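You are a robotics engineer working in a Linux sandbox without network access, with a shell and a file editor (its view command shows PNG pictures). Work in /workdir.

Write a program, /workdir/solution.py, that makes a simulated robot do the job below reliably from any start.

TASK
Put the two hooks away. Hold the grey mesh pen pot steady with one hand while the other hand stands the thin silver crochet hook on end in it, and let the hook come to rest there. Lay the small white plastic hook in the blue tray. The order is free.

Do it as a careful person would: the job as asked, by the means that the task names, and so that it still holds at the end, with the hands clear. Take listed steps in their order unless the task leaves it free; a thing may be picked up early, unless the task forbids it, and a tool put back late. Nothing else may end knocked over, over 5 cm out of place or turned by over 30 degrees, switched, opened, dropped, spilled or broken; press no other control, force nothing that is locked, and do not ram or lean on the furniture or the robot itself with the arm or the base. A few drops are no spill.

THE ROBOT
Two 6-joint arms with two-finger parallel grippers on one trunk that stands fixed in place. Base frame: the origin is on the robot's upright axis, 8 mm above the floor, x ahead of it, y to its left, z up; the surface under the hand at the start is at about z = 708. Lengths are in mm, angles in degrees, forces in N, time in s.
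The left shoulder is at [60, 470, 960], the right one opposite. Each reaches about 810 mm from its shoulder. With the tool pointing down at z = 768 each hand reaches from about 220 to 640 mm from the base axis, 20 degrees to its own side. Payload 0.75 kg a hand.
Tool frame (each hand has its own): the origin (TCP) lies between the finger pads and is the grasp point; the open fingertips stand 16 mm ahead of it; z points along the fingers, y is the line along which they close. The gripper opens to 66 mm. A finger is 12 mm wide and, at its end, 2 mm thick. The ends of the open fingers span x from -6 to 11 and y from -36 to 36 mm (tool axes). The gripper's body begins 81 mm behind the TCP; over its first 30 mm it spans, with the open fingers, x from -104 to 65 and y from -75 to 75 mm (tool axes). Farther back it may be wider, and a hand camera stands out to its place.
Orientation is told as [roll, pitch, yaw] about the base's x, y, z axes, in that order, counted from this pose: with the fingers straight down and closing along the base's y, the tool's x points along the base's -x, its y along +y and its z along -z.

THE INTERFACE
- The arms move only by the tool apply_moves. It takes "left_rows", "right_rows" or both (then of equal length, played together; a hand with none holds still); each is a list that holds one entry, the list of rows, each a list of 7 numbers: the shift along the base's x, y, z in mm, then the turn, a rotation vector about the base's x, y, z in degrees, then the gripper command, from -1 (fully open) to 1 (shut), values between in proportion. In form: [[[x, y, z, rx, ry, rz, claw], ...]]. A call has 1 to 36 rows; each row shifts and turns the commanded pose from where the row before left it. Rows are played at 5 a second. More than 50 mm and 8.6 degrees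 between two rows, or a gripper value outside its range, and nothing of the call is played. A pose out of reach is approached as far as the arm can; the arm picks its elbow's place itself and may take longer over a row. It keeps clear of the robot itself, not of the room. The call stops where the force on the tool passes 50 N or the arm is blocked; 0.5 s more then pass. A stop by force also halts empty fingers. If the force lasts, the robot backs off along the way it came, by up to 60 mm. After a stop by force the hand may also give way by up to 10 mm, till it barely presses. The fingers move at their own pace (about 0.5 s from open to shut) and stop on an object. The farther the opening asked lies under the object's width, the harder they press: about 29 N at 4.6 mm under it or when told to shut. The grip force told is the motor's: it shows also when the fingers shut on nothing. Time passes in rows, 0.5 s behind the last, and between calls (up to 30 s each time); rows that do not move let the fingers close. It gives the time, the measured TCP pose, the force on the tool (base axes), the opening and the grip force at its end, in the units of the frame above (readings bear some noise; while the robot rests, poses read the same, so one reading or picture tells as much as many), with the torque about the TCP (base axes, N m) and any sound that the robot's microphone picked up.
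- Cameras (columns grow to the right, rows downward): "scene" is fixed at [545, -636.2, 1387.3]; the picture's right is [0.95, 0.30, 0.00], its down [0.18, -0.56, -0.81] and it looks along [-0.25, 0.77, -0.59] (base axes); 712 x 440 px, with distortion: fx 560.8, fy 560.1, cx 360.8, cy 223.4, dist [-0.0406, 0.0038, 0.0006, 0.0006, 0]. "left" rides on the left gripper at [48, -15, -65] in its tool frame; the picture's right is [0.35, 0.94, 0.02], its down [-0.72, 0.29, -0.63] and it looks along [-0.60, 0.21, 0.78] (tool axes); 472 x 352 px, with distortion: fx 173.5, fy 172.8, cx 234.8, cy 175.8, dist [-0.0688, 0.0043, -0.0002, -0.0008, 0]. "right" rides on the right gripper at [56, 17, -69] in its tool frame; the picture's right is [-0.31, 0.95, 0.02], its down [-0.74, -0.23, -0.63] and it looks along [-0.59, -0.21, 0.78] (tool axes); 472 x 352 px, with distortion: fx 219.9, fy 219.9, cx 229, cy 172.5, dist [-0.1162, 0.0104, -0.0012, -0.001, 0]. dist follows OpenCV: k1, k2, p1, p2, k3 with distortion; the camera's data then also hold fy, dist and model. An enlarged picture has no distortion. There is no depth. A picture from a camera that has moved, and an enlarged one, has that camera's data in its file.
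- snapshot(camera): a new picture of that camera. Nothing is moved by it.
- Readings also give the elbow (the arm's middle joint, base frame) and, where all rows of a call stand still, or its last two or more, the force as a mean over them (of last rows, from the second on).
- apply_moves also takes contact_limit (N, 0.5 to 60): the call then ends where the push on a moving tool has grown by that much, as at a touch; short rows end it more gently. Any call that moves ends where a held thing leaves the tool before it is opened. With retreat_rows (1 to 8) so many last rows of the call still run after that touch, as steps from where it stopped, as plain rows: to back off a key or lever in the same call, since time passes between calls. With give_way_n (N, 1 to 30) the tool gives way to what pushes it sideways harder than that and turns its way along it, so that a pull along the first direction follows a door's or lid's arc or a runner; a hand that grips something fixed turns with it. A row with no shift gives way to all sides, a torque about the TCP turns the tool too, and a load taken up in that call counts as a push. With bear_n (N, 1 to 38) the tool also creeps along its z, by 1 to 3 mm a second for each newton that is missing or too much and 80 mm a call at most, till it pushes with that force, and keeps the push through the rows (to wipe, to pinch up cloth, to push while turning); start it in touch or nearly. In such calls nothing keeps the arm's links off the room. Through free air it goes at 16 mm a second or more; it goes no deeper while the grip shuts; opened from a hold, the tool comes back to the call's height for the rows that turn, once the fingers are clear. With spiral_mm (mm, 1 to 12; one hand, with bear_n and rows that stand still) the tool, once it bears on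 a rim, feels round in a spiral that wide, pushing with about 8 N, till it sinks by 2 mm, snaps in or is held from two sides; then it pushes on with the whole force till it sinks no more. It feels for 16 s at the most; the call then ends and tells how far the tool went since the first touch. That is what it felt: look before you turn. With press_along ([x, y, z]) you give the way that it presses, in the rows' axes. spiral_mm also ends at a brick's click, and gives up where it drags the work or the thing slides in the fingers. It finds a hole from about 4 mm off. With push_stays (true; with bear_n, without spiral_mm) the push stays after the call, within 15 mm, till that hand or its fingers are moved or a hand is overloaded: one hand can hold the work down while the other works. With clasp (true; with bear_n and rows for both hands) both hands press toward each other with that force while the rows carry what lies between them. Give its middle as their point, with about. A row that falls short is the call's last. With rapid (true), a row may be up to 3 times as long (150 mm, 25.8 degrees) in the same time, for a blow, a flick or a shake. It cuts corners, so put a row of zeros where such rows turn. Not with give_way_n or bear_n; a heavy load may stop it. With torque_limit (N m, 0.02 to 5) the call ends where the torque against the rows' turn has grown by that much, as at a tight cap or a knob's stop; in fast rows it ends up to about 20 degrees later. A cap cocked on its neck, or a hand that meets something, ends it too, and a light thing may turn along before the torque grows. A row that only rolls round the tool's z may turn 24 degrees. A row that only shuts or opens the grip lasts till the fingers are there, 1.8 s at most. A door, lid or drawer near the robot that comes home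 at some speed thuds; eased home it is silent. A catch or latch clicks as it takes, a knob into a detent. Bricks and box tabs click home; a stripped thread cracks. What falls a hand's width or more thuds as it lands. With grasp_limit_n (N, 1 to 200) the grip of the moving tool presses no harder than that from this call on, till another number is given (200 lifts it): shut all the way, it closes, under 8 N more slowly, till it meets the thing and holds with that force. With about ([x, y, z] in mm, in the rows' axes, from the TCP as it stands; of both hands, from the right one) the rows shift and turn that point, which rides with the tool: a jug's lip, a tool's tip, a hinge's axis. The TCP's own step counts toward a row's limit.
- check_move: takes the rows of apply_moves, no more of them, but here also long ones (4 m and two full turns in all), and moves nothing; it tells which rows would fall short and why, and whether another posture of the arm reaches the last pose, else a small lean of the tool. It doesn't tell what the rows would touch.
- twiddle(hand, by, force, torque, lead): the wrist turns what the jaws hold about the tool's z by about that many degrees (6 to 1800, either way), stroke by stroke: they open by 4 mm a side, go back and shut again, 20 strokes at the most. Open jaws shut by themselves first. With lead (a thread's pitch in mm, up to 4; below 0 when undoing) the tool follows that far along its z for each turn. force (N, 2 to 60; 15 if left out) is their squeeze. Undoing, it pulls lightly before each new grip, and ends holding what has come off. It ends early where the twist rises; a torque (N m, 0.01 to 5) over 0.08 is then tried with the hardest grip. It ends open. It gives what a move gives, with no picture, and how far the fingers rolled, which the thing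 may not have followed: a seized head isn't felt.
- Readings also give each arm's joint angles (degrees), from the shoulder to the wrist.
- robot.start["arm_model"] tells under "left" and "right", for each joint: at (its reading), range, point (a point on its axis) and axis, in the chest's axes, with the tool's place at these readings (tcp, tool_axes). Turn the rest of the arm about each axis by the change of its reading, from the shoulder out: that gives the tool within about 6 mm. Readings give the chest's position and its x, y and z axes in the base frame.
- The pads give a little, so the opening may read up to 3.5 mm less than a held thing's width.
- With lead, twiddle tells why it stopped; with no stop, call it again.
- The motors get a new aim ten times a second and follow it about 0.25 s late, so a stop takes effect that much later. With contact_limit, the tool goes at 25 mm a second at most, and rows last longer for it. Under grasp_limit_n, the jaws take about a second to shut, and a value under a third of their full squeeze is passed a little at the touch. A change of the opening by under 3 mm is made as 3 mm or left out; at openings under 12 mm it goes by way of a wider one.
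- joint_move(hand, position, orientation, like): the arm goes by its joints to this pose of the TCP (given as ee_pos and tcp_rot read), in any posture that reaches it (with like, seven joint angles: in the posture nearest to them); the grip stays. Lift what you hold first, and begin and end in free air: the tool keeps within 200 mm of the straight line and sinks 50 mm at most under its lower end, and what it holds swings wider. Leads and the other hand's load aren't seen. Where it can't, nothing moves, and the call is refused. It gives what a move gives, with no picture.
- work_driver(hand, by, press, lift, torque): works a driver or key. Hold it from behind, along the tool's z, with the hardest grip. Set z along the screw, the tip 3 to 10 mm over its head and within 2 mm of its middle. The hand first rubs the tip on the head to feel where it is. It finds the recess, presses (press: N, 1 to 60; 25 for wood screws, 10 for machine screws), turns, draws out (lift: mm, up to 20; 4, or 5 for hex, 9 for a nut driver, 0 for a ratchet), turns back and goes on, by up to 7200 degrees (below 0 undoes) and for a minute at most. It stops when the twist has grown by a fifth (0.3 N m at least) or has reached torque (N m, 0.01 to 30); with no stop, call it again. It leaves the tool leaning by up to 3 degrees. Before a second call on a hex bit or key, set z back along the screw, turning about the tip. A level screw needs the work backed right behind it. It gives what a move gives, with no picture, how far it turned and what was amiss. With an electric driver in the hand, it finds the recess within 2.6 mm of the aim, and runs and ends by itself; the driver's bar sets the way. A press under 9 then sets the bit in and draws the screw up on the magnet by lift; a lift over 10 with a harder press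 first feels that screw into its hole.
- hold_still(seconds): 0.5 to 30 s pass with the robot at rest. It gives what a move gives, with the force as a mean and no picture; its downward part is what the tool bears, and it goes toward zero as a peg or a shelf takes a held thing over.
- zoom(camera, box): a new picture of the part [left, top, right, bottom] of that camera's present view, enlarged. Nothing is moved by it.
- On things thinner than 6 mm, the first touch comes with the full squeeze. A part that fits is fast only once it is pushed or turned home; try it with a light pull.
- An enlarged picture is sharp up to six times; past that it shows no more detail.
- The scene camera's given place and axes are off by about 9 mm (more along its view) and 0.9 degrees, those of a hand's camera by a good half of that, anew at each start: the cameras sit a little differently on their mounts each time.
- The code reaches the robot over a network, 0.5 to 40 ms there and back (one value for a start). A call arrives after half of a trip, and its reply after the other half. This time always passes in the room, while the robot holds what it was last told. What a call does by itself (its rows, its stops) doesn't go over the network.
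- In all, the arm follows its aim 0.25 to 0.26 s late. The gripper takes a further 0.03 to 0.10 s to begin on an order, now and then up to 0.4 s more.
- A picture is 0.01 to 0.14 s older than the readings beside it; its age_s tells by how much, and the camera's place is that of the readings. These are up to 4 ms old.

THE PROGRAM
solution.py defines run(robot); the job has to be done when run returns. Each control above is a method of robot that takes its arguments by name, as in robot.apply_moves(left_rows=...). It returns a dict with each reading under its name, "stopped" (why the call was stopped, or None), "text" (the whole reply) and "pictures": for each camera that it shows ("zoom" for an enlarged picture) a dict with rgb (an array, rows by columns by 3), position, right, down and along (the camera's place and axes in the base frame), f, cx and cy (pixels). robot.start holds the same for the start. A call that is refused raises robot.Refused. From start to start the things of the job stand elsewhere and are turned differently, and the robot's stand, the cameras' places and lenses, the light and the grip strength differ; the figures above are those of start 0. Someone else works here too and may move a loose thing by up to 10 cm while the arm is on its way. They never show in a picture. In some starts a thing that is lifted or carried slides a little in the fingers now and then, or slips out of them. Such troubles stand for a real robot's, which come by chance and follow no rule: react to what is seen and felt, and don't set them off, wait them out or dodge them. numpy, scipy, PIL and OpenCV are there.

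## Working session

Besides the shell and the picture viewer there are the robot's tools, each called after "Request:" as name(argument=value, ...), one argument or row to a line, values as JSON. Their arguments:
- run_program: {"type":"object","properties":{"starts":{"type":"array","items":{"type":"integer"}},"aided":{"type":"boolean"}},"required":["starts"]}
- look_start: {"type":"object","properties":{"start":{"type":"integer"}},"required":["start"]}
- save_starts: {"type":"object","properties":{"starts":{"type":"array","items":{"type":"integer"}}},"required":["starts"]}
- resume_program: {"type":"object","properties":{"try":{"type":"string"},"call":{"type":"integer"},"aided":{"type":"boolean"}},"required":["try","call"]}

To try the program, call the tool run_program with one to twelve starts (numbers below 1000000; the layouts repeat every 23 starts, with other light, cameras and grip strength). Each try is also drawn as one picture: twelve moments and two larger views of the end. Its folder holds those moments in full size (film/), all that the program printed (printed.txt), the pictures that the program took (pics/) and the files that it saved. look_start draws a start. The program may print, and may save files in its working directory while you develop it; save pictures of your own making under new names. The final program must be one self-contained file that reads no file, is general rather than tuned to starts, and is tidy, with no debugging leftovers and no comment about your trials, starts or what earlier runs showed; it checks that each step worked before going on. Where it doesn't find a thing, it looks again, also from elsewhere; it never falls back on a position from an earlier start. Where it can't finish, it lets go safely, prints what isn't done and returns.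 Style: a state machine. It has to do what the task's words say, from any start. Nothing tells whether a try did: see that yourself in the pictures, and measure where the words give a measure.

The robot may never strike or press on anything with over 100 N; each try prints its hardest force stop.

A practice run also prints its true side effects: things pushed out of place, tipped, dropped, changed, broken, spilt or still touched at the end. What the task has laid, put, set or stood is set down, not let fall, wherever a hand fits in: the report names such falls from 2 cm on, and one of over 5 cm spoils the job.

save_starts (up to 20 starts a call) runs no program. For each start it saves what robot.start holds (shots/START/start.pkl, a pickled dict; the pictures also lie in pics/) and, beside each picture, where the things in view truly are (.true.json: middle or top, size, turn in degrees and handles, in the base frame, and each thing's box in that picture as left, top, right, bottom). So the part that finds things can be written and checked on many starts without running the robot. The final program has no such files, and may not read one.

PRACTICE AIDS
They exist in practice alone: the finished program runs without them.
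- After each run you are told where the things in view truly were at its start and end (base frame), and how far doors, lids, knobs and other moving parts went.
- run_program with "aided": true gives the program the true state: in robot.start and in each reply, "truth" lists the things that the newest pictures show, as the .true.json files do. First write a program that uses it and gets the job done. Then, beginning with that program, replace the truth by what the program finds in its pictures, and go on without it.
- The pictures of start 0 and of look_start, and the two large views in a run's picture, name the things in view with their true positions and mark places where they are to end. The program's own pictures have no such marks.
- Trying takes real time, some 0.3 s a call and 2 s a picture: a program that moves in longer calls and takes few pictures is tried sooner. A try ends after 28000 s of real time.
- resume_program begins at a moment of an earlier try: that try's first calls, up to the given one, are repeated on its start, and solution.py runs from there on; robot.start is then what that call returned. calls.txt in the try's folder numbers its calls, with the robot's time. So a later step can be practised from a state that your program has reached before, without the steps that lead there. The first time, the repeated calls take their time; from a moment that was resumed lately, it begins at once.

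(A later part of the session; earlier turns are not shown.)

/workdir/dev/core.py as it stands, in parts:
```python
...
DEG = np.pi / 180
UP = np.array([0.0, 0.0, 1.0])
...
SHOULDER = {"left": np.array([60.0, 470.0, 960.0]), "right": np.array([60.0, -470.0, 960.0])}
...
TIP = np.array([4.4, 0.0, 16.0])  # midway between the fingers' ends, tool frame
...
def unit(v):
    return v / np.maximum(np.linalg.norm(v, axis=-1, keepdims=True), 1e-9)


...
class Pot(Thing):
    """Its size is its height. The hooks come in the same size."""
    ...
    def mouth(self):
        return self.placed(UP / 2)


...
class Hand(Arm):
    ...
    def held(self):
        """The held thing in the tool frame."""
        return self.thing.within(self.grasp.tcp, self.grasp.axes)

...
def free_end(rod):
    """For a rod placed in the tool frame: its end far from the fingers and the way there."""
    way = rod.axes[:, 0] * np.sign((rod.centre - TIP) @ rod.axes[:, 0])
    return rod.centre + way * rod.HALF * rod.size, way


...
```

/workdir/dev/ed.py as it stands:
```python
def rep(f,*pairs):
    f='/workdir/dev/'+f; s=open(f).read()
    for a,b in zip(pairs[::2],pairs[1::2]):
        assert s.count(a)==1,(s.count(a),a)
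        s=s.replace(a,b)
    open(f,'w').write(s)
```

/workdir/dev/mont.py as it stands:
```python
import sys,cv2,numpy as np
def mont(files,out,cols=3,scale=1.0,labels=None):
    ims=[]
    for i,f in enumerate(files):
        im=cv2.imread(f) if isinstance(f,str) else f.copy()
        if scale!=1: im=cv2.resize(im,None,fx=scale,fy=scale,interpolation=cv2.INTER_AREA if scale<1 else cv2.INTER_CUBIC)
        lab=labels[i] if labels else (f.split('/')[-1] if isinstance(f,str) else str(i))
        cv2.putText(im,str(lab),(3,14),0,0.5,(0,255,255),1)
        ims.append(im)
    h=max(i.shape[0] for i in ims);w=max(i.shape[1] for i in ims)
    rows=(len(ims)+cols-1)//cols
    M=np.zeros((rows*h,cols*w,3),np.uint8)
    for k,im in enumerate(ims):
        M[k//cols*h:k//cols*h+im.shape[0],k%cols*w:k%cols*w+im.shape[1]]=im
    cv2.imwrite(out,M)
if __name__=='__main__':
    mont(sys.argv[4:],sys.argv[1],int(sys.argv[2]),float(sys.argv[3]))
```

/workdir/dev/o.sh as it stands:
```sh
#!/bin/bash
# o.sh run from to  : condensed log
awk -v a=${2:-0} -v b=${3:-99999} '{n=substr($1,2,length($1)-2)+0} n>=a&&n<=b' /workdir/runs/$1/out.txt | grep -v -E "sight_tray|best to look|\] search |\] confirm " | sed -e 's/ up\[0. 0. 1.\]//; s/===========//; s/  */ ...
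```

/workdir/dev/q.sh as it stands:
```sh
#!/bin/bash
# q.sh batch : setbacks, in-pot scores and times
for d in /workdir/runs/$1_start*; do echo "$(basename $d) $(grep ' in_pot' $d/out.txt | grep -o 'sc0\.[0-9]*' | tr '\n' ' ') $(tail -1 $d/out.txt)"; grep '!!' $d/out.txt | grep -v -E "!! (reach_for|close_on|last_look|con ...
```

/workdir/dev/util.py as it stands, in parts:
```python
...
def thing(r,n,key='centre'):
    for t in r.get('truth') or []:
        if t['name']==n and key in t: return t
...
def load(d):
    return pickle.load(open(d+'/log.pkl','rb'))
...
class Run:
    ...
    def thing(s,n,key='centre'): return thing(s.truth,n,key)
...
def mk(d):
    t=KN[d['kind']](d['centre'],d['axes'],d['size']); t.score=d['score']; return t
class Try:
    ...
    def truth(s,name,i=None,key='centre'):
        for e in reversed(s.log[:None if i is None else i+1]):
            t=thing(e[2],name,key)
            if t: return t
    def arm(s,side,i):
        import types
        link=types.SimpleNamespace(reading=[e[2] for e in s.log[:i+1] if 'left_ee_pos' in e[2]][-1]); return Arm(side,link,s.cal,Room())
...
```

```bash
cd /workdir/dev && ./q.sh 017; ./o.sh 017_start54 90 215 210 | grep -v -E "follow_tray|examine scene 15"
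```

```text
017_start44 sc0.32 sc0.65  [160] real 352 cpu 57 rss 219
017_start45 sc0.73 sc0.32 sc0.72 sc0.38  [230] real 423 cpu 54 rss 232
017_start46 sc0.66 sc0.58  [161] real 368 cpu 58 rss 245
017_start47 sc0.29 sc0.63  [176] real 372 cpu 60 rss 244
[66] !! pick_white_hook -> Setback the white hook is no longer under the hand
017_start48 sc0.63 sc0.35  [163] real 382 cpu 58 rss 228
017_start49 sc0.38 sc0.48  [232] real 465 cpu 81 rss 252
[66] !! pick_white_hook -> Setback the white hook is no longer under the hand
[148] !! stand_crochet_hook -> Setback the left arm stopped in row 9 (left hand): the held thing left the tool; the commanded pose is now the measured one
017_start54 sc0.30 sc0.65  [241] real 480 cpu 64 rss 211
[125] !! stand_crochet_hook -> Setback the left arm stopped in row 1 (left hand): the held thing left the tool; the commanded pose is now the measured one
[164] !! pick_crochet_hook -> Setback the left arm stopped in row 1 (left hand): the force on the tool passed its limit at 57 N (the readings are from after the stop); th
017_start55 sc0.23 sc0.66  [161] real 361 cpu 50 rss 214
[95] survey -> State.CHOOSE t=143.3
[95] choose -> State.HOLD_POT t=143.3
[95] best to grasp the pen pot -> <pose [384.4 -53.1 794.8] z[ 0.5 0.1 -0.9] gap28 cost2.6> 
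[98] examine right 24 -> <pen pot [379.9 -20.4 749.1] yaw0 s87.2 sc0.80 err [-1.1 0.6 1.1]> 
[98] best to grasp the pen pot -> <pose [381.8 -55.1 794.3] z[ 0.5 0.1 -0.9] gap28 cost2.6> 
[101] last_look right Pot -> <pen pot [380.4 -19.7 749.1] yaw0 s87.2 sc0.78 err [-0.6 1.3 1.1]> 
[103] reach_for right Pot 35 -> <pose [382.3 -54.4 794.3] z[ 0.5 0.1 -0.9] gap28 cost2.6> q[ 60. 33.1 95.7 -38.1 35. -106.5]
[105] close_on 7 -> None gap 3.6 at [379.8 -52.7 791.6]
[105] hold_pot -> State.PICK_CROCHET_HOOK t=164.4
[105] best to grasp the crochet hook -> <pose [298.5 460.8 720.4] z[-0.1 -0.4 -0.9] gap24 cost1.8> 
[108] examine left 24 -> <crochet hook [284.8 410.6 707.6] yaw-103 s87.2 sc0.64 err [0.8 2.6 0.6]> 
[108] best to grasp the crochet hook -> <pose [296.4 460.3 720.4] z[-0.1 -0.4 -0.9] gap24 cost1.8> 
[111] last_look left CrochetHook -> <crochet hook [285.9 409.3 707.6] yaw-103 s87.2 sc0.85 err [1.9 1.3 0.6]> 
[114] reach_for left CrochetHook 35 -> <pose [297.4 459.1 720.4] z[-0.1 -0.4 -0.9] gap24 cost1.8> q[ 14.2 23.5 138.2 -37.9 36.1 -28.7]
[122] touch_down True off [-0.1 -0. -1.3] steps [11. 1.5 3.3 2.4 1.9 2.9 0.2 0.1] F [ 8.1 8.2 7.8 8.5 8.2 11.1 18.3 32.7]
[123] close_on 200 -> None gap 3.2 at [298.4 458.6 719.2]
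[124] pick_crochet_hook -> State.STAND_CROCHET_HOOK t=186.9
[124] best to stand the crochet hook in the pot -> <pose [394.3 15.8 810. ] z[-0.1 -1. -0.2] gap34 cost1.7> 
[125] !! stand_crochet_hook -> Setback the left arm stopped in row 1 (left hand): the held thing left the tool; the commanded pose is now the measured one
[130] recover -> State.SURVEY t=201.5
[137] survey -> State.CHOOSE t=210.0
[137] choose -> State.HOLD_POT t=210.0
[137] best to grasp the pen pot -> <pose [390.3 -49.6 794.8] z[ 0.4 0.2 -0.9] gap28 cost6.4> 
[140] examine right 24 -> <pen pot [376.9 -16.6 749.3] yaw0 s87.7 sc0.83 err [-1.1 2.4 1.3]> 
[140] best to grasp the pen pot -> <pose [387.8 -49.8 794.9] z[ 0.4 0.2 -0.9] gap28 cost6.4> 
[143] last_look right Pot -> <pen pot [376.8 -17.4 746.3] yaw0 s87.7 sc0.81 err [-1.2 1.6 -1.7]> 
[145] reach_for right Pot 35 -> <pose [387.7 -50.6 791.9] z[ 0.4 0.2 -0.9] gap28 cost6.4> q[ 57.1 32.1 98.2 -31.7 26. -126.9]
[147] close_on 7 -> None gap 4.3 at [387.3 -51.2 790.4]
[147] hold_pot -> State.PICK_CROCHET_HOOK t=233.3
[147] best to grasp the crochet hook -> <pose [286. 466.6 721.4] z[-0.1 -0.3 -1. ] gap24 cost4.7> 
[150] examine left 24 -> <crochet hook [272. 418.2 707.6] yaw-104 s87.7 sc0.54 err [-1. 3.2 0.6]> 
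[150] best to grasp the crochet hook -> <pose [284.4 466.7 721.4] z[-0.1 -0.3 -1. ] gap24 cost4.7> 
[153] last_look left CrochetHook -> <crochet hook [273.3 416.2 707.6] yaw-104 s87.7 sc0.85 err [0.3 1.2 0.6]> 
[155] reach_for left CrochetHook 35 -> <pose [285.4 464.7 721.4] z[-0.1 -0.3 -1. ] gap24 cost4.7> q[ 11.4 19.9 142. -33.4 30.5 -34. ]
[163] touch_down True off [ 0.5 1. -1.9] steps [13. 2. 2.4 1.5 2.7 1.8 2.1 0.2] F [ 8.1 8.3 8.2 8.4 8.1 8.7 13.8 27.5]
[164] !! close_on <crochet hook [273.3 416.2 707.6] yaw-104 s87.7 sc0.85 err [0.3 1.2 0.6]> 200 -> Setback the left arm stopped in row 1 (left hand): the force on the tool passed its limit at 57 N (the readings
[164] !! pick_crochet_hook -> Setback the left arm stopped in row 1 (left hand): the force on the tool passed its limit at 57 N (the readings are from after the stop); the commanded pose is now the measured one
[170] recover -> State.SURVEY t=262.7
[177] survey -> State.CHOOSE t=271.4
[177] choose -> State.HOLD_POT t=271.4
[177] best to grasp the pen pot -> <pose [370.8 -53.6 794.7] z[ 0.5 -0. -0.9] gap28 cost7.4> 
[180] examine right 24 -> <pen pot [375.4 -21.4 749.1] yaw0 s87.2 sc0.77 err [-0.6 0.6 1.1]> 
[180] best to grasp the pen pot -> <pose [368.2 -55.4 794.4] z[ 0.5 -0. -0.9] gap28 cost7.3> 
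[183] last_look right Pot -> <pen pot [375.5 -20.9 746.1] yaw0 s87.2 sc0.82 err [-0.5 1.1 -1.9]> 
[185] reach_for right Pot 35 -> <pose [368.3 -55. 791.4] z[ 0.5 -0. -0.9] gap28 cost7.3> q[ 63.5 35.5 91.5 -38.6 45.9 -90.7]
[187] close_on 7 -> None gap 3.6 at [364.7 -54.2 789. ]
[187] hold_pot -> State.PICK_CROCHET_HOOK t=291.4
[187] best to grasp the crochet hook -> <pose [286.4 465.1 722.3] z[-0.1 -0.2 -1. ] gap24 cost5.6> 
[190] examine left 24 -> <crochet hook [272. 417.4 707.6] yaw-104 s87.2 sc0.62 err [-1. 2.4 0.6]> 
[190] best to grasp the crochet hook -> <pose [284.5 464. 722.3] z[-0.1 -0.2 -1. ] gap24 cost5.7> 
[193] last_look left CrochetHook -> <crochet hook [273.4 416.1 707.6] yaw-103 s87.2 sc0.85 err [0.4 1.1 0.6]> 
[195] reach_for left CrochetHook 35 -> <pose [285.2 462.8 722.3] z[-0.1 -0.2 -1. ] gap24 cost5.7> q[ 6.1 18.7 141.4 -21.2 29. -51.6]
[203] touch_down True off [ 0.4 -0. -1.8] steps [12.3 3.7 1.3 2.4 2.7 2.9 0.2 0.3] F [ 7.4 9.2 8.5 8.9 8.1 8.5 19.4 28.7]
[204] close_on 200 -> None gap 2.9 at [290.7 462.4 720. ]
[205] pick_crochet_hook -> State.STAND_CROCHET_HOOK t=310.6
[205] best to stand the crochet hook in the pot -> <pose [394.6 6. 806.8] z[-0.1 -1. -0.1] gap34 cost2.6> 
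[211] peek above rod err [ 6. 3.2 -3.6] [817.0, 927.0] pot [370.0, -23.0, 749.0] -162.0 2 gap 3.2
```

```bash
cd /workdir/dev && cat > t28.py <<'E'
from util import *
for d in sorted(glob.glob('/workdir/runs/01[5-9]_start*')):
    if not os.path.exists(d+'/log.pkl'): continue
    log,notes=load(d)
    for i,t,k in notes:
        if t=='close_on' and k['args'][0]['kind']=='CrochetHook':
            s='left' if 'left_rows' in log[i][1] else 'right'
            z=np.array([log[j][2][s+'_ee_pos'] for j in range(i-6,i+1)]); F=np.array([log[j][2][s+'_force'][2] for j in range(i-5,i+1)])
            print(d[-11:],'dz',-np.diff(z[:,2]),'F',F,'dxy',(z[-1]-z[-2])[:2],'gap',log[i][2][s+'_finger_gap'],log[i+1][2][s+'_finger_gap'],'r',int(np.hypot(*(z[-1]-SHOULDER[s])[:2])))
E
python3 t28.py | sed 's/  */ /g'
```

```text
015_start11 dz [ 2.6 2.5 1.7 -0. 0.1 -0.3] F [ 5.8 5.5 9.1 11.5 17.3 10.1] dxy [4.2 1.1] gap 3.5 3.5 r 451
015_start13 dz [ 3.3 2.9 2.5 0.5 0.2 -0. ] F [ 6.7 7.3 6.7 13. 22.2 24.1] dxy [0.2 0. ] gap 4.3 4.3 r 309
015_start14 dz [ 2. 2.4 2.3 0.7 0.3 -0.2] F [ 7.8 6.9 7.3 16.4 25.3 18.5] dxy [ 0.8 -4. ] gap 3.9 3.9 r 322
015_start15 dz [2.8 2.6 2. 0.1 0.1 0.4] F [ 6.2 6.1 7.1 13.6 22.3 28.4] dxy [-5.1 6.9] gap 3.7 0.0 r 311
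015_start15 dz [3.1 1.9 3.2 1.5 0.1 0.3] F [ 5.8 6.7 7.7 12.7 25.8 22.8] dxy [ 1.9 -2. ] gap 3.7 3.7 r 284
015_start16 dz [ 3. 3.2 2.6 1.4 0.3 -0. ] F [ 6.2 5.3 5.5 8.1 19.1 17.5] dxy [3. 0.4] gap 3.8 3.8 r 298
015_start18 dz [2.8 2.4 2.4 0.8 0.4 0.1] F [ 7.7 7.3 8.3 17.8 26.3 17.5] dxy [ 1.7 -3.7] gap 3.2 2.9 r 297
016_start12 dz [ 3.4 2.4 1.8 2.5 0.2 -0. ] F [ 7.1 6.6 7.4 10.8 25.4 16.1] dxy [5.3 1.9] gap 3.9 3.9 r 251
016_start19 dz [ 1.5 2.3 2.9 0.2 0.1 -0. ] F [ 6.1 5.2 6.6 15.9 21.5 22.4] dxy [ 0.3 -0.1] gap 3.6 3.6 r 322
016_start20 dz [2.3 2.7 3.1 0.8 0.1 0.3] F [ 6. 4.8 4.9 6.7 10.8 12.3] dxy [ 0.8 -0.3] gap 3.7 3.7 r 389
016_start22 dz [2.8 2.6 1.3 0.2 0.1 0.5] F [ 5.3 5.1 8.9 13.1 18.4 19.5] dxy [-1.5 -1.2] gap 3.9 3.9 r 376
017_start44 dz [ 2.8 2.3 3.7 0.2 -0.1 0.2] F [ 6.9 5.8 4.8 8.5 13.4 15.1] dxy [-0.4 0. ] gap 3.8 3.8 r 405
017_start45 dz [ 2.1 2. 3.4 0.2 0.2 -0.1] F [ 4.2 4.6 4.8 9.5 14.6 11.1] dxy [2.9 0.9] gap 4.1 4.1 r 376
017_start46 dz [2.8 3. 1.4 0.1 0.1 1. ] F [ 8.3 6.6 8.9 13.6 14.6 6.4] dxy [ 2.1 -1.8] gap 3.5 3.9 r 624
017_start47 dz [ 2.8 2.5 1.8 0.2 0.1 -0.2] F [ 5.9 6.1 9.5 15.3 23.4 22.3] dxy [0.5 0.6] gap 4.4 4.4 r 363
017_start48 dz [ 2.4 2.2 2.3 0.1 -0. 0.4] F [ 5.2 6.8 7.2 12. 22. 18.7] dxy [-2.8 -0.5] gap 4.1 4.1 r 378
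017_start49 dz [ 2.8 2.6 2.3 0.3 -0.1 0.7] F [ 6.6 7.5 6.1 15.3 22.6 33.5] dxy [-5.5 3.9] gap 5.1 4.7 r 285
017_start49 dz [ 3. 2.5 1.4 -0. 0.1 0.4] F [ 5.4 6. 9. 14.5 18.4 25.3] dxy [-7. 1.6] gap 4.7 4.7 r 385
017_start54 dz [ 2.4 1.9 2.9 0.2 0.1 -0.1] F [ 8.5 8.2 11.1 18.3 32.7 31. ] dxy [ 1.1 -0.4] gap 3.2 3.2 r 240
017_start54 dz [2.4 2.7 2.9 0.2 0.3 0.5] F [ 8.9 8.1 8.5 19.4 28.7 18.4] dxy [ 5.1 -0.5] gap 2.9 2.9 r 231
017_start55 dz [1.6 2.4 2.2 0.4 0.3 0.4] F [ 8.3 8.6 9. 18.3 29.5 16.6] dxy [ 1.8 -0.1] gap 3.4 3.4 r 280
```

```bash
cd /workdir/dev && cat > t29.py <<'E'
from util import *
for d in sorted(glob.glob('/workdir/runs/'+sys.argv[1]+'_start*')):
    if not os.path.exists(d+'/log.pkl'): continue
    r=Try(d); log,notes=r.log,r.notes
    for i,t,k in notes:
        if t=='close_on' and k['args'][0]['kind']=='Pot' and 'right_rows' in log[i][1]:
            p0=r.truth('pen pot',i); nx=[thing(e[2],'pen pot') for e in log[i+1:] if thing(e[2],'pen pot')]; 
            rel=[j for j,t,k in notes if j>i and t=='survey'][0]; p2=r.truth('pen pot',rel); p1=nx[0]
            (a,A),(b,B)=r.arm('right',i-1).pose,r.arm('right',i).pose
            pot=mk(k['args'][0]); c=np.array(p0['centre'])
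            def where(a,A,c):
                tip=a+A@TIP; rim=tip+A[:,2]*(pot.mouth[2]-2-tip[2])/A[2,2]; u=unit(A[:,1]*[1,1,0]); u*=np.sign(u@(rim-c)); v=np.cross(UP,u)
                return u,v,np.array([u@(rim-c)-(Pot.RADIUS-0.02)*pot.size,v@(rim-c)])
            u,v,w=where(a,A,pot.centre)
            D=lambda p:np.array([u@(np.array(p['centre'])-c),v@(np.array(p['centre'])-c),(p['yaw']-p0['yaw']+180)%360-180,p['tilt']])
            print(d[-11:],'settle',w,'closed',where(b,B,pot.centre)[2],'x.v %.1f cant %.0f'%(A[:,0]@v,np.arcsin(B[:,2]@u)/DEG),'held',D(p1),'end',D(p2))
E
python3 t29.py '01[5-7]' | sed 's/  */ /g'
```

```text
015_start11 settle [1. 2.1] closed [1.6 0.8] x.v 0.9 cant 0 held [0. 0. 0. 1.] end [ 0.7 -1.2 0. 0. ]
015_start13 settle [ 0.6 -0.4] closed [ 1.4 -1.9] x.v 0.9 cant 0 held [0. 0. 0. 1.] end [ 0. -1. 0. 0.]
015_start14 settle [-0.4 -1.5] closed [ 0.7 -2.3] x.v 0.9 cant 0 held [0. 0. 0. 0.] end [0. 0. 0. 0.]
015_start15 settle [0.7 0.3] closed [ 1.9 -2.3] x.v 0.9 cant 0 held [0. 0. 0. 0.] end [0. 0. 0. 0.]
015_start15 settle [-0.7 0.8] closed [-0.9 -1.6] x.v 0.9 cant 0 held [0. 0. 0. 0.] end [0. 0. 0. 0.]
015_start16 settle [0.5 0.5] closed [ 1.3 -0.8] x.v 0.9 cant -0 held [0. 0. 0. 0.] end [0.3 1. 0. 0. ]
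015_start18 settle [0.3 1.6] closed [0.7 1.3] x.v 1.0 cant 0 held [0. 0. 0. 0.] end [ 1. -0.3 1. 0. ]
016_start12 settle [0.5 2. ] closed [1.5 2.2] x.v 0.9 cant 0 held [ 1. -0. 0. 0.] end [ 1. -1. 0. 0.]
016_start19 settle [-0.4 0.2] closed [1.7 1.2] x.v -0.9 cant 0 held [0. 0. 0. 0.] end [ 0.5 0.9 -1. 0. ]
016_start20 settle [-0.1 0.2] closed [ 0.7 -0.6] x.v 0.9 cant 0 held [0. 0. 0. 0.] end [0. 0. 0. 0.]
016_start22 settle [0. 0.9] closed [-3. -1.7] x.v -0.6 cant -0 held [0. 0. 0. 0.] end [ 0.7 0.7 -1. 0. ]
017_start44 settle [-0.5 -0.8] closed [-1.8 -0.7] x.v 0.9 cant -0 held [0. 0. 0. 0.] end [1. 0.3 0. 0. ]
017_start45 settle [-0.2 0.1] closed [-2.3 -1.7] x.v -0.6 cant -0 held [0. 0. 0. 0.] end [0. 0. 0. 0.]
017_start46 settle [ 0.8 -0.1] closed [ 1.3 -0.5] x.v -0.9 cant -0 held [0. 0. 0. 0.] end [0. 0. 0. 0.]
017_start47 settle [0.7 0.4] closed [0.8 1.6] x.v -0.9 cant 0 held [0. 0. 0. 0.] end [0.7 0.7 0. 0. ]
017_start48 settle [-0.4 -2.3] closed [-0.8 -2.3] x.v 1.0 cant -0 held [0. 0. 0. 0.] end [-7.8 0.7 -1. 0. ]
017_start49 settle [1.8 0. ] closed [1.4 1.3] x.v -0.9 cant -0 held [0. 0. 0. 0.] end [0. 0. 0. 0.]
017_start49 settle [-0.3 -0.9] closed [-0.3 -2.2] x.v 0.9 cant -0 held [0. 0. 0. 0.] end [0. 0. 0. 0.]
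017_start54 settle [-0.9 -2.5] closed [-2.4 -3.8] x.v 0.9 cant -0 held [0. 0. 0. 2.] end [-1.9 0.5 -2. 0. ]
017_start54 settle [ 0.7 -1.1] closed [ 0.2 -1.6] x.v 0.9 cant -0 held [0. 0. 0. 1.] end [0. 0. 0. 0.]
017_start54 settle [-0.2 -2.7] closed [-0.8 -5.1] x.v 0.9 cant -0 held [0. 0. 0. 2.] end [-1. 1. 0. 0.]
017_start55 settle [-0.4 0.4] closed [-0.4 -0.6] x.v 0.9 cant 0 held [0. 0. 0. 1.] end [ 1. -0. 0. 0.]
```

```bash
cd /workdir/dev && python3 - <<'E'
from ed import rep
rep('t29.py',"p0=r.truth('pen pot',i);","p0=r.truth('pen pot',i-4);","'held',D(p1)","'down',D(r.truth('pen pot',i-1)),'held',D(p1),'true',where(b,B,c)[2]",",'end',D(p2)","","'x.v %.1f cant %.0f'%(A[:,0]@v,np.arcsin(B[:,2]@u)/DEG)","'x.v %.1f z.v %.1f'%(A[:,0]@v,A[:,2]@v)","'settle',w,","")
E
python3 t29.py '01[2-7]' | sed 's/  */ /g'
```

```text
/012_start0 closed [0.3 2.5] x.v -0.9 z.v -0.5 down [0. 0. 0. 0.] held [ 1.9 -1.2 2. 0. ] true [-0.1 -2.1]
/012_start0 closed [-0.9 -2.2] x.v -0.9 z.v -0.5 down [0. 0. 0. 0.] held [ 0.3 -4.5 7. 0. ] true [-1.5 -6.5]
/012_start0 closed [0.3 0.5] x.v -0.9 z.v -0.5 down [0. 0. 0. 0.] held [ 1.9 -1.2 2. 0. ] true [-0.2 -3.9]
/012_start0 closed [-1.9 -1.6] x.v 0.9 z.v -0.3 down [0. 0. 0. 0.] held [-0. -7. 10. 0.] true [-0.5 -3.3]
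/012_start0 closed [ 1. -1.] x.v -0.9 z.v -0.5 down [0. 0. 0. 0.] held [ 2.4 -2.1 4. 0. ] true [ 0.9 -4.9]
/012_start0 closed [0.1 0.8] x.v -0.9 z.v -0.5 down [0. 0. 0. 0.] held [ 2.1 2.4 -4. 1. ] true [ 0.7 -0.4]
/012_start0 closed [1.3 0.9] x.v -0.9 z.v -0.5 down [0. 0. 0. 0.] held [ 3.6 -0.2 0. 0. ] true [ 1.1 -3.5]
/012_start0 closed [ 0.8 -0.8] x.v -0.9 z.v -0.5 down [0. 0. 0. 0.] held [ 1.1 -4. 6. 0. ] true [-0.8 -5.9]Traceback (most recent call last):
  File "/workdir/dev/t29.py", line 8, in <module>
    rel=[j for j,t,k in notes if j>i and t=='survey'][0]; p2=r.truth('pen pot',rel); p1=nx[0]
        ~~~~~~~~~~~~~~~~~~~~~~~~~~~~~~~~~~~~~~~~~~~~~^^^
IndexError: list index out of range
```

```bash
cd /workdir/dev && python3 - <<'E'
from ed import rep
rep('t29.py',"rel=[j for j,t,k in notes if j>i and t=='survey'][0]; p2=r.truth('pen pot',rel); ","")
E
python3 t29.py '01[3-7]' | sed 's/  */ /g; s/down \[0. 0. 0. 0.\]//'
```

```text
/013_start0 closed [1.3 0.4] x.v -0.9 z.v -0.5  held [1.9 0.5 0. 1. ] true [ 1.5 -1.7]
/013_start2 closed [ 0.3 -1.1] x.v -0.9 z.v -0.5  held [ 2.1 -2.1 3. 0. ] true [ 5.7 -4.8]
/013_start5 closed [ 1.8 -1.1] x.v 0.9 z.v 0.5  held [ 4. 1.2 -1. 0. ] true [-0.2 0.2]
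014_start10 closed [-0.2 1.5] x.v 0.9 z.v 0.5  held [ 1.7 1. -1. 0. ] true [5. 4.5]
/014_start6 closed [0.5 0.2] x.v 0.9 z.v 0.5  held [3. 1. 0. 0.] true [4.3 1. ]
/014_start7 closed [ 1. -0.5] x.v 0.9 z.v 0.5  held [ 2. -0. -2. 2.] true [-0.3 1.7]
/014_start8 closed [-0.8 -1.9] x.v 0.9 z.v 0.5  held [ 1. -0. 0. 0.] true [-3.6 -0.8]
/014_start8 closed [0.7 0.5] x.v 0.9 z.v 0.5  held [ 1. 1.7 -2. 1. ] true [-2.1 2.8]
/014_start9 closed [ 0.3 -1. ] x.v 0.9 z.v 0.5  held [ 2. 1. -2. 0.] true [ 2.2 -0.9]
/014_start9 closed [ 0.9 -0.1] x.v 0.9 z.v 0.3  held [ 3.7 2.1 -2. 0. ] true [ 3.3 -0.1]
/014_start9 closed [ 3. -2.6] x.v -0.8 z.v 0.6  held [ 3.6 -2. 2. 2. ] true [ 4.4 -7.5]
015_start11 closed [1.6 0.8] x.v 0.9 z.v 0.5  held [ 3.2 4.3 -6. 1. ] true [2.8 4.3]
015_start13 closed [ 1.4 -1.9] x.v 0.9 z.v 0.5  held [ 4. -1. 2. 1.] true [ 3.4 -4.3]
015_start14 closed [ 0.7 -2.3] x.v 0.9 z.v 0.5  held [ 3. -2. 1. 0.] true [ 6.8 -0.2]
015_start15 closed [ 1.9 -2.3] x.v 0.9 z.v 0.5  held [ 4. -3. 4. 0.] true [-0.4 -1.2]
015_start15 closed [-0.9 -1.6] x.v 0.9 z.v 0.5  held [ 1.6 -3.2 4. 0. ] true [-2.1 0.6]
015_start16 closed [ 1.3 -0.8] x.v 0.9 z.v 0.5  held [ 4.1 -0. 0. 0. ] true [ 3. -0.]
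015_start18 closed [0.7 1.3] x.v 1.0 z.v 0.2  held [ 3.2 0.2 -1. 0. ] true [0.7 2.5]
016_start12 closed [1.5 2.2] x.v 0.9 z.v 0.3  held [ 4. 4. -3. 0.] true [3.2 5.2]
016_start19 closed [1.7 1.2] x.v -0.9 z.v -0.5  held [ 3.7 2.5 -3. 0. ] true [1.4 5.7]
016_start20 closed [ 0.7 -0.6] x.v 0.9 z.v 0.5  held [ 4. -2. 2. 0.] true [-0.8 -1.4]
016_start22 closed [-3. -1.7] x.v -0.6 z.v 0.8  held [ 0. -4.2 6. 0. ] true [ 0.7 -2.6]
017_start44 closed [-1.8 -0.7] x.v 0.9 z.v 0.5  held [ 2.5 -1.4 2. 0. ] true [-0.2 -1.8]
017_start45 closed [-2.3 -1.7] x.v -0.6 z.v 0.8  held [ 0.7 -2.1 3. 0. ] true [-0.1 -4.5]
017_start46 closed [ 1.3 -0.5] x.v -0.9 z.v -0.5  held [ 3.5 -2.1 3. 0. ] true [ 2.7 -3. ]
017_start47 closed [0.8 1.6] x.v -0.9 z.v -0.5  held [ 3.5 0.7 -1. 0. ] true [0.5 1.4]
017_start48 closed [-0.8 -2.3] x.v 1.0 z.v 0.2  held [ 0.7 -3.5 4. 0. ] true [-1.5 0.8]
017_start49 closed [1.4 1.3] x.v -0.9 z.v -0.5  held [ 0.2 3.6 -4. 0. ] true [-2. 6.9]
017_start49 closed [-0.3 -2.2] x.v 0.9 z.v 0.5  held [ 2.4 -2.1 3. 0. ] true [-0.2 2.9]
017_start54 closed [-2.4 -3.8] x.v 0.9 z.v 0.5  held [-0.8 -2.9 6. 2. ] true [-3.8 -4. ]
017_start54 closed [ 0.2 -1.6] x.v 0.9 z.v 0.5  held [ 1.6 -3.2 3. 1. ] true [-1.7 -1.8]
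017_start54 closed [-0.8 -5.1] x.v 0.9 z.v 0.5  held [ 1. -6. 9. 2.] true [-1.9 -5.7]
017_start55 closed [-0.4 -0.6] x.v 0.9 z.v 0.5  held [ 1. -1. 2. 1.] true [ 1.3 -2.1]
```

```bash
cd /workdir/dev && cat t17.py; python3 t17.py 017_start46 017_start48 017_start49 017_start47 017_start44 | sed 's/  */ /g' | cut -c1-190
```

```text
from util import *
for name in sys.argv[1:]:
    r=Try(name); i0=[i for i,t,k in r.notes if t=='peek above'][-1]
    out=[];last=None
    for i in range(i0,len(r.log)):
        t=thing(r.log[i][2],'crochet hook'); p=r.truth('pen pot',i)
        if t:
            s=(tuple(np.array(t['centre'])-p['centre']),t['foot_top_z'][0]-p['foot_top_z'][0],t['foot_top_z'][1]-p['foot_top_z'][1],t['tilt'])
            s=f"{np.array(s[0])} f{s[1]:.0f} t{s[2]:.0f}"
            if s!=last: out.append(f"{i}:{s} g{r.log[i][2].get('left_finger_gap')}")
            last=s
    print(name,'H',p['size'][2],' | '.join(out[-5:]))
017_start46 H 100.0 139:[15. 15. 16.] f2 t30 g3.9 | 140:[16. 15. 15.] f1 t29 g3.9 | 141:[16. 14. 15.] f1 t29 g3.9 | 144:[ 9. 11. 9.] f1 t18 g33.9 | 146:[ 8. 11. 9.] f1 t18 g33.9
017_start48 H 106.0 144:[-19. 14. 16.] f1 t30 g4.1 | 147:[-25. 8. 14.] f0 t28 g34.0 | 149:[-25. 8. 14.] f1 t28 g34.0 | 153:[-2. -1. 5.] f1 t9 g66.1 | 154:[-1. -1. 5.] f1 t9 g66.1
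017_start49 H 110.0 211:[13. 12. 18.] f3 t34 g4.7 | 212:[13. 12. 16.] f1 t32 g4.7 | 213:[13. 11. 16.] f0 t31 g4.7 | 214:[14. 11. 16.] f0 t31 g4.7 | 216:[0. 5. 6.] f1 t10 g33.5
017_start47 H 110.0 153:[20. 13. 25.] f9 t40 g4.4 | 154:[20. 13. 22.] f6 t36 g4.4 | 155:[20. 12. 21.] f5 t35 g4.4 | 156:[21. 12. 18.] f2 t33 g4.4 | 160:[23. 14. 17.] f2 t31 g34.3
017_start44 H 100.0 140:[17. 7. 15.] f2 t29 g3.4 | 141:[17. 6. 15.] f2 t29 g3.6 | 142:[18. 6. 15.] f2 t29 g4.0 | 144:[20. 13. 14.] f0 t27 g33.8 | 150:[20. 14. 14.] f0 t27 g65.9
```

```bash
cd /workdir/dev && cat > t30.py <<'E'
from util import *
for d in sorted(glob.glob('/workdir/runs/'+sys.argv[1]+'_start*')):
    if not os.path.exists(d+'/log.pkl'): continue
    r=Try(d); pk=[(i,k) for i,t,k in r.notes if t=='peek above']
    if not pk: continue
    i0,k=pk[-1]; s=k['side']
    try: i=[j for j in range(i0,len(r.log)) if r.log[j][2].get(s+'_finger_gap',0)>10][0]
    except IndexError: continue
    p=r.truth('pen pot',i); pc=np.array(p['centre']); held=mk(k['held']); L=2*held.HALF*held.size
    def st(j):
        t=r.truth('crochet hook',j); return np.array(t['centre'])-r.truth('pen pot',j)['centre']
    (a,A),(b,B)=r.arm(s,i-1).pose,r.arm(s,i).pose
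    way=-A@free_end(held)[1]; u=unit(way*[1,1,0]); v=np.cross(UP,u); M=np.array([u,v,UP])
    F=[r.log[j][2][s+'_force'][2] for j in(i-6,i-2,i-1,i)]
    print(d[-11:],'pre',(M@st(i-1)).round(),'open',(M@(st(i)-st(i-1))).round(),'later',(M@(st(None)-st(i))).round(),'hand',M@(b-a),'y',M@A[:,1],'z',M@A[:,2],'F',np.round(F))
E
python3 t30.py '01[2-7]' | sed 's/  */ /g; s/\. / /g; s/\.\]/]/g'
```

```text
012_start17 pre [19 5 16] open [ 6 -1 -1] later [ 0 -1 0] hand [-0.2 -0 -2.2] y [ 0.5 -0.9 -0.1] z [-0.9 -0.5 -0.1] F [4 8 8 4]
/012_start3 pre [23 2 16] open [ 3 5 -1] later [0 0 0] hand [-0.1 -0.3 -1 ] y [-1 -0.2 0.2] z [-0.2 0.9 -0.2] F [3 4 4 2]
/012_start4 pre [22 -3 14] open [2 4 0] later [1 0 0] hand [ 0.2 0.2 -0.4] y [ 0.1 -1 -0 ] z [-1 -0.1 -0.2] F [ 6 10 7 7]Traceback (most recent call last):
  File "/workdir/dev/t30.py", line 14, in <module>
    F=[r.log[j][2][s+'_force'][2] for j in(i-6,i-2,i-1,i)]
       ~~~~~~~~~~~^^^^^^^^^^^^
KeyError: 'left_force'
```

```bash
cd /workdir/dev && sed -i "s/r.log\[j\]\[2\]\[s+'_force'\]\[2\]/r.log[j][2].get(s+'_force',[0,0,0])[2]/" t30.py && python3 t30.py '01[3-7]' | sed 's/  */ /g; s/\. / /g; s/\.\]/]/g'
```

```text
/013_start0 pre [20 -0 14] open [ 3 1 -1] later [0 0 0] hand [ 0.8 0.9 -0.9] y [ 0.3 1 -0.1] z [-0.9 0.2 -0.3] F [ 6 10 6 3]
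/013_start2 pre [21 -3 17] open [ 4 -0 -1] later [0 0 0] hand [0 0 0] y [ 0.1 -1 -0 ] z [-1 -0.1 -0.1] F [ 4 6 3 -0]
/013_start5 pre [25 -3 15] open [ 1 4 -1] later [-12 16 -2] hand [ 0.1 -0.2 0.3] y [ 0.5 -0.9 -0.1] z [-0.9 -0.4 -0.2] F [4 8 4 4]
014_start10 pre [13 0 14] open [ 4 1 -1] later [-17 -0 -8] hand [0 0 0] y [ 1 0.1 -0.2] z [-0.2 0.9 -0.3] F [5 6 3 4]
/014_start6 pre [16 -1 16] open [ 8 8 -2] later [0 0 0] hand [-0.4 0.9 -2.1] y [ 0.9 -0.4 -0.2] z [-0.5 -0.8 -0.3] F [2 4 1 1]
/014_start7 pre [21 -4 17] open [ 3 -0 -2] later [ 1 -1 0] hand [ 0 0.1 -0.3] y [ 1 0 -0.2] z [-0 -1 -0.2] F [4 4 2 2]
/014_start8 pre [12 -1 14] open [ 7 6 -2] later [0 0 0] hand [-0.1 0.5 -1 ] y [ 0.9 -0.5 -0.2] z [-0.5 -0.9 -0.1] F [ 8 12 3 2]
/014_start9 pre [16 4 15] open [ 4 2 -1] later [ 0 0 -1] hand [ 0.1 0 -0.1] y [ 0.5 -0.8 -0.1] z [-0.8 -0.5 -0.2] F [6 6 2 2]
015_start11 pre [11 -1 15] open [-10 -0 -10] later [ 0 0 -1] hand [ 0 0 -0.1] y [-1 -0.1 0.2] z [-0 -0.9 -0.4] F [4 6 4 3]
015_start13 pre [22 -6 16] open [ 5 1 -1] later [0 0 0] hand [-0.6 0.2 -0.8] y [ 1 -0.2 -0.2] z [-0.2 -1 -0.1] F [4 7 4 3]
015_start14 pre [25 -3 16] open [ 2 -0 -1] later [0 0 0] hand [ 0.1 -0 0.6] y [ 1 -0.1 -0.2] z [-0.2 -1 -0.2] F [3 8 2 0]
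015_start15 pre [25 -6 14] open [0 0 0] later [0 0 0] hand [0 0 0] y [ 0.7 -0.7 -0.2] z [-0.7 -0.7 0.1] F [ 8 12 4 -1]
015_start16 pre [25 1 16] open [-9 6 2] later [ -2 -20 -6] hand [ 0.5 0.2 -0.3] y [ 0.9 -0.5 -0.2] z [-0.5 -0.8 -0.2] F [ 8 11 3 2]
015_start18 pre [20 -8 15] open [ 1 7 -3] later [-1 5 0] hand [-0.5 0.6 1.2] y [ 0.4 -0.9 -0.1] z [-0.9 -0.4 -0.2] F [ 7 15 8 5]
016_start12 pre [17 7 15] open [ 5 2 -2] later [ 1 -1 0] hand [-0.1 0.2 -0.2] y [ 0.4 -0.9 -0.1] z [-0.9 -0.4 -0.1] F [7 8 5 4]
016_start19 pre [22 -2 15] open [ 2 -0 -1] later [0 0 0] hand [ 0.3 0.6 -1.6] y [-0.1 -1 0 ] z [-1 0.1 -0.2] F [ 6 10 3 1]
016_start20 pre [20 -4 14] open [ 4 7 -1] later [0 0 0] hand [ 0.1 0.1 -0.1] y [ 0.4 -0.9 -0.1] z [-0.9 -0.3 -0.3] F [4 6 2 5]
016_start22 pre [18 -3 16] open [ 5 2 -2] later [-1 5 -1] hand [-0 -0.1 0.1] y [-0.6 -0.8 0.1] z [-0.8 0.5 -0.1] F [ 4 7 3 -0]
017_start44 pre [18 -4 15] open [ 5 5 -1] later [1 1 0] hand [-0.1 0.1 -0.5] y [ 0.6 -0.8 -0.1] z [-0.8 -0.6 -0.1] F [ 4 8 5 -0]
017_start45 pre [14 -8 15] open [ 7 4 -2] later [-2 9 -1] hand [-0 0.1 -0.3] y [-0.3 -0.9 0.1] z [-0.9 0.3 -0.1] F [4 6 5 1]
017_start46 pre [20 -7 15] open [-6 5 -6] later [-0 1 0] hand [-0 0.2 -0.3] y [-0.2 1 0 ] z [-0.9 -0.2 -0.3] F [ 7 11 4 4]
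017_start47 pre [24 -3 18] open [ 3 0 -1] later [0 0 0] hand [ 0.1 -0.1 -1 ] y [ 0.9 -0.3 -0.2] z [-0.3 -0.9 0.1] F [7 8 4 2]
017_start48 pre [24 -2 16] open [ 2 8 -2] later [-25 -5 -9] hand [-0 -0.3 -0.2] y [ 0.1 -1 -0 ] z [-1 -0.2 0.1] F [ 6 7 4 -1]
017_start49 pre [18 2 16] open [-15 2 -10] later [0 0 0] hand [-0 -0.1 0.1] y [ 0.6 -0.7 -0.1] z [-0.8 -0.6 -0.2] F [4 6 3 3]
017_start54 pre [15 -2 13] open [ 3 -1 -1] later [ 0 0 -1] hand [-0 0 -0] y [ 0.7 -0.7 -0.2] z [-0.7 -0.7 -0.1] F [ 9 11 4 2]
017_start55 pre [15 -5 14] open [ 8 7 -2] later [0 0 1] hand [-0.2 0.1 -0.2] y [ 0.8 -0.5 -0.2] z [-0.5 -0.8 -0.1] F [7 9 2 3]
```

```bash
cd /workdir/dev && cat > x1.py <<'E'
import numpy as np
def run(robot):
    def show(tag,r):
        T={t['name']:t for t in r.get('truth') or [] if 'centre' in t}
        if 'crochet hook' in T and 'pen pot' in T: print(tag,np.array(T['crochet hook']['centre'])-T['pen pot']['centre'],T['crochet hook']['yaw'],r['left_finger_gap'],r['left_gripper_force'],r['stopped'])
        else: print(tag,list(T)[:3],r['stopped'])
    def mv(claw,n=2,**k): return robot.apply_moves(left_rows=[[[0,0,0,0,0,0,claw]]*n],**k)
    show('start',robot.start)
    show('slack',mv(1,3,grasp_limit_n=1))
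    show('open',mv(-0.03,3,grasp_limit_n=1))
    show('wait',mv(-0.03,25))
E
cp x1.py ../solution.py; for r in 017_start49 017_start46 015_start11 015_start16; do python3 - $r <<'E'
from util import *
r=Try(sys.argv[1]); i0=[i for i,t,k in r.notes if t=='peek above'][-1]; i=[j for j in range(i0,len(r.log)) if r.log[j][2].get('left_finger_gap',0)>10][0]
print(sys.argv[1],i,r.log[i-1][2]['time'],[l[:110] for l in open(r.d+'/calls.txt').read().split('\n')[i-2:i]])
E
done
```

```text
017_start49 216 307.9 ['215 307.9 s apply_moves', '216 309.0 s apply_moves']
017_start46 144 230.8 ['143 230.8 s apply_moves', '144 232.0 s apply_moves']
015_start11 152 226.8 ['151 226.8 s apply_moves', '152 227.9 s apply_moves']
015_start16 141 218.9 ['140 218.9 s apply_moves', '141 220.0 s apply_moves']
```

Request:
resume_program(
  try="017_start49",
  call=215,
  aided=true,
)

```text
start 49: the program ran to its end; ended at 316 s after 3 calls; force stops 0; side effects: pot is still touched; picture: runs/018_start49/film.png
truly, at the start (base frame, mm): pen pot middle [369.0, -120.0, 873.0], turned 8.0 degrees; crochet hook middle [350.0, 376.0, 821.0], turned -61.0 degrees; pot top [369.0, -120.0, 822.0], turned 8.0 degrees; white printed hook middle [337.0, 157.0, 835.0], turned 132.0 degrees; blue parts tray top [476.0, 144.0, 822.0], turned -165.0 degrees; kitchen scale tare button middle [542.0, 268.0, 838.0], slid to -0.0 (shut 0.0, open 2.0); blue parts tray middle [475.0, 144.0, 833.0], turned -75.0 degrees; press heater switch middle [586.0, -77.0, 854.0], turned to -12.0 degrees (shut -12.0, open 12.0); plate cleaner bottle trigger middle [588.0, 563.0, 1011.0], turned to -0.0 degrees (shut 0.0, open 20.0); plate cleaner bottle middle [556.0, 556.0, 938.0],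 turned -168.0 degrees; press plug middle [595.0, 133.0, 863.0], turned 4.0 degrees; press cord middle [611.0, 24.0, 839.0]; kitchen scale middle [629.0, 334.0, 828.0], turned -86.0 degrees; press handle middle [664.0, -157.0, 970.0], slid to -0.0 (shut 0.0, open 48.0); lid middle [640.0, 502.0, 861.0], turned -73.0 degrees; insert press middle [652.0, -137.0, 933.0], turned 4.0 degrees
truly, at the end (base frame, mm): pen pot middle [369.0, -123.0, 873.0], turned 7.0 degrees; crochet hook middle [390.0, -110.0, 887.0], turned 137.0 degrees; pot top [369.0, -123.0, 822.0], turned 7.0 degrees; white printed hook middle [474.0, 142.0, 840.0], turned 127.0 degrees; blue parts tray top [476.0, 144.0, 822.0], turned -165.0 degrees; press heater switch middle [586.0, -77.0, 854.0], turned to -12.0 degrees (shut -12.0, open 12.0); press cord middle [611.0, 24.0, 839.0]; press handle middle [664.0, -157.0, 970.0], slid to -0.0 (shut 0.0, open 48.0); blue parts tray middle [475.0, 144.0, 833.0], turned -75.0 degrees; insert press middle [652.0, -137.0, 933.0], turned 4.0 degrees; brass insert middle [591.0, -270.0, 842.0], slid to 0.0 (shut 0.0, open 6.0); blue mounting block middle [591.0, -270.0, 829.0], turned 4.0 degrees; press plug middle [595.0, 133.0, 863.0], turned 4.0 degrees; dryer start key middle [608.0, -330.0, 863.0], slid to -0.0 (shut 0.0, open 2.0); dryer cord middle [783.0, -100.0, 828.0]; kitchen scale tare button middle [542.0, 268.0, 838.0], slid to -0.0 (shut 0.0, open 2.0)
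truly, parts that move: kitchen scale tare button slides from 0 (shut) to 2 (open) mm: -0 at the start, -0 to -0 on the way, -0 at the end; press heater switch turns from -12 (shut) to 12 (open) degrees: -12 at the start, -12 to -12 on the way, -12 at the end; plate cleaner bottle trigger turns from 0 (shut) to 20 (open) degrees: -0 at the start, -0 to -0 on the way, -0 at the end; press handle slides from 0 (shut) to 48 (open) mm: -0 at the start, -0 to -0 on the way, -0 at the end; brass insert slides from 0 (shut) to 6 (open) mm: 0 at the start, 0 to 0 on the way, 0 at the end; dryer start key slides from 0 (shut) to 2 (open) mm: -0 at the start, -0 to -0 on the way, -0 at the end
start [14. 11. 16.] 155.0 4.7 20.7 None
slack [14. 10. 17.] 156.0 5.5 3.1 None
open [21. 13. 14.] 137.0 34.3 0.0 None
wait [21. 13. 14.] 137.0 34.3 0.1 None
```

Request:
resume_program(
  try="017_start46",
  call=143,
  aided=true,
)

```text
start 46: the program ran to its end; ended at 239 s after 3 calls; force stops 0; side effects: crochet hook is still touched; pot is still touched; picture: runs/019_start46/film.png
truly, at the start (base frame, mm): pen pot middle [298.0, -66.0, 758.0], turned -126.0 degrees; crochet hook middle [622.0, 141.0, 710.0], turned -93.0 degrees; pot top [298.0, -66.0, 712.0], turned -126.0 degrees; white printed hook middle [523.0, 180.0, 723.0], turned 51.0 degrees; blue parts tray top [450.0, 9.0, 710.0], turned 156.0 degrees; blue parts tray middle [450.0, 9.0, 720.0], turned -114.0 degrees; press handle middle [461.0, -350.0, 842.0], slid to -0.0 (shut 0.0, open 42.0); press heater switch middle [462.0, -252.0, 739.0], turned to -12.0 degrees (shut -12.0, open 12.0); kitchen scale tare button middle [651.0, 12.0, 726.0], slid to -0.0 (shut 0.0, open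 2.0); press plug middle [598.0, -127.0, 747.0], turned -41.0 degrees; press cord middle [541.0, -205.0, 726.0]
truly, at the end (base frame, mm): pen pot middle [294.0, -67.0, 758.0], turned -123.0 degrees; crochet hook middle [300.0, -60.0, 766.0], turned -136.0 degrees; pot top [294.0, -67.0, 712.0], turned -123.0 degrees; white printed hook middle [454.0, 6.0, 727.0], turned 51.0 degrees; blue parts tray top [450.0, 9.0, 710.0], turned 156.0 degrees; blue parts tray middle [450.0, 9.0, 720.0], turned -114.0 degrees; press heater switch middle [462.0, -252.0, 739.0], turned to -12.0 degrees (shut -12.0, open 12.0); press cord middle [541.0, -205.0, 726.0]; blue mounting block middle [346.0, -375.0, 717.0], turned -41.0 degrees; press plug middle [598.0, -127.0, 747.0], turned -41.0 degrees; press handle middle [461.0, -350.0, 842.0], slid to -0.0 (shut 0.0, open 42.0); insert press middle [466.0, -330.0, 809.0], turned -41.0 degrees; dryer start key middle [319.0, -423.0, 747.0], slid to -0.0 (shut 0.0, open 1.0); kitchen scale tare button middle [651.0, 12.0, 726.0], slid to -0.0 (shut 0.0, open 2.0); dryer plug middle [662.0, -182.0, 747.0], turned -41.0 degrees; spool dryer middle [335.0, -528.0, 743.0], turned -41.0 degrees
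truly, parts that move: press handle slides from 0 (shut) to 42 (open) mm: -0 at the start, -0 to -0 on the way, -0 at the end; press heater switch turns from -12 (shut) to 12 (open) degrees: -12 at the start, -12 to -12 on the way, -12 at the end; kitchen scale tare button slides from 0 (shut) to 2 (open) mm: -0 at the start, -0 to -0 on the way, -0 at the end; dryer start key slides from 0 (shut) to 1 (open) mm: -0 at the start, -0 to -0 on the way, -0 at the end; dryer heat dial turns from 0 (shut) to 90 (open) degrees: 0 at the start, 0 to 0 on the way, 0 at the end; dryer lid turns from 0 (shut) to 100 (open) degrees: -0 at the start, -0 to -0 on the way, -0 at the end; light strip switch turns from -12 (shut) to 12 (open) degrees: 12 at the start, 12 to 12 on the way, 12 at the end; heat key slides from 0 (shut) to 1 (open) mm: -0 at the start, -0 to -0 on the way, -0 at the end
start [16. 14. 15.] -26.0 3.9 23.6 None
slack [16. 14. 15.] -30.0 5.1 2.5 None
open [6. 7. 8.] -136.0 33.9 0.0 None
wait [6. 7. 8.] -136.0 33.9 0.0 None
```

Request:
resume_program(
  try="015_start11",
  call=151,
  aided=true,
)

```text
start 11: the program ran to its end; ended at 235 s after 3 calls; force stops 0; side effects: pot is still touched; picture: runs/020_start11/film.png
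truly, at the start (base frame, mm): pen pot middle [501.0, 23.0, 833.0], turned -105.0 degrees; crochet hook middle [520.0, 278.0, 787.0], turned -150.0 degrees; pot top [501.0, 23.0, 789.0], turned -105.0 degrees; white printed hook middle [405.0, 188.0, 799.0], turned -31.0 degrees; blue parts tray top [525.0, 125.0, 788.0], turned -97.0 degrees; blue parts tray middle [525.0, 125.0, 798.0], turned -7.0 degrees; press heater switch middle [615.0, -111.0, 819.0], turned to -12.0 degrees (shut -12.0, open 12.0); press plug middle [656.0, 86.0, 828.0], turned -5.0 degrees; press cord middle [655.0, -20.0, 805.0]; press handle middle [677.0, -199.0, 931.0], slid to -0.0 (shut 0.0, open 46.0); kitchen scale tare button middle [626.0, 222.0, 804.0], slid to -0.0 (shut 0.0, open 2.0); insert press middle [669.0, -178.0, 895.0], turned -5.0 degrees; plate cleaner bottle trigger middle [674.0, 472.0, 969.0], turned to -0.0 degrees (shut 0.0, open 20.0); blue mounting block middle [591.0, -294.0, 795.0], turned -5.0 degrees; plate cleaner bottle middle [643.0, 476.0, 900.0], turned 173.0 degrees
truly, at the end (base frame, mm): pen pot middle [505.0, 20.0, 833.0], turned -111.0 degrees; crochet hook middle [506.0, 19.0, 838.0], turned 63.0 degrees; pot top [505.0, 20.0, 789.0], turned -111.0 degrees; white printed hook middle [524.0, 123.0, 803.0], turned -32.0 degrees; blue parts tray top [525.0, 125.0, 788.0], turned -97.0 degrees; blue parts tray middle [525.0, 125.0, 798.0], turned -7.0 degrees; press plug middle [656.0, 86.0, 828.0], turned -5.0 degrees; press heater switch middle [615.0, -111.0, 819.0], turned to -12.0 degrees (shut -12.0, open 12.0); press cord middle [655.0, -20.0, 805.0]; kitchen scale tare button middle [626.0, 222.0, 804.0], slid to -0.0 (shut 0.0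, open 2.0); dryer plug middle [748.0, 78.0, 828.0], turned -5.0 degrees; insert press middle [669.0, -178.0, 895.0], turned -5.0 degrees; blue mounting block middle [591.0, -294.0, 795.0], turned -5.0 degrees; kitchen scale middle [719.0, 270.0, 794.0], turned -95.0 degrees; printer plug middle [840.0, 69.0, 828.0], turned -5.0 degrees; dryer start key middle [598.0, -354.0, 828.0], slid to -0.0 (shut 0.0, open 2.0)
truly, parts that move: press heater switch turns from -12 (shut) to 12 (open) degrees: -12 at the start, -12 to -12 on the way, -12 at the end; press handle slides from 0 (shut) to 46 (open) mm: -0 at the start, -0 to -0 on the way, -0 at the end; kitchen scale tare button slides from 0 (shut) to 2 (open) mm: -0 at the start, -0 to -0 on the way, -0 at the end; plate cleaner bottle trigger turns from 0 (shut) to 20 (open) degrees: -0 at the start, -0 to -0 on the way, -0 at the end; dryer start key slides from 0 (shut) to 2 (open) mm: -0 at the start, -0 to -0 on the way, -0 at the end; dryer lid turns from 0 (shut) to 100 (open) degrees: -0 at the start, -0 to -0 on the way, -0 at the end
start [11.  0. 15.] 4.0 3.5 32.8 None
slack [12.  0. 15.] 4.0 4.6 4.0 None
open [ 1. -1.  5.] 63.0 33.6 0.1 None
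wait [ 1. -1.  5.] 63.0 33.6 0.1 None
```

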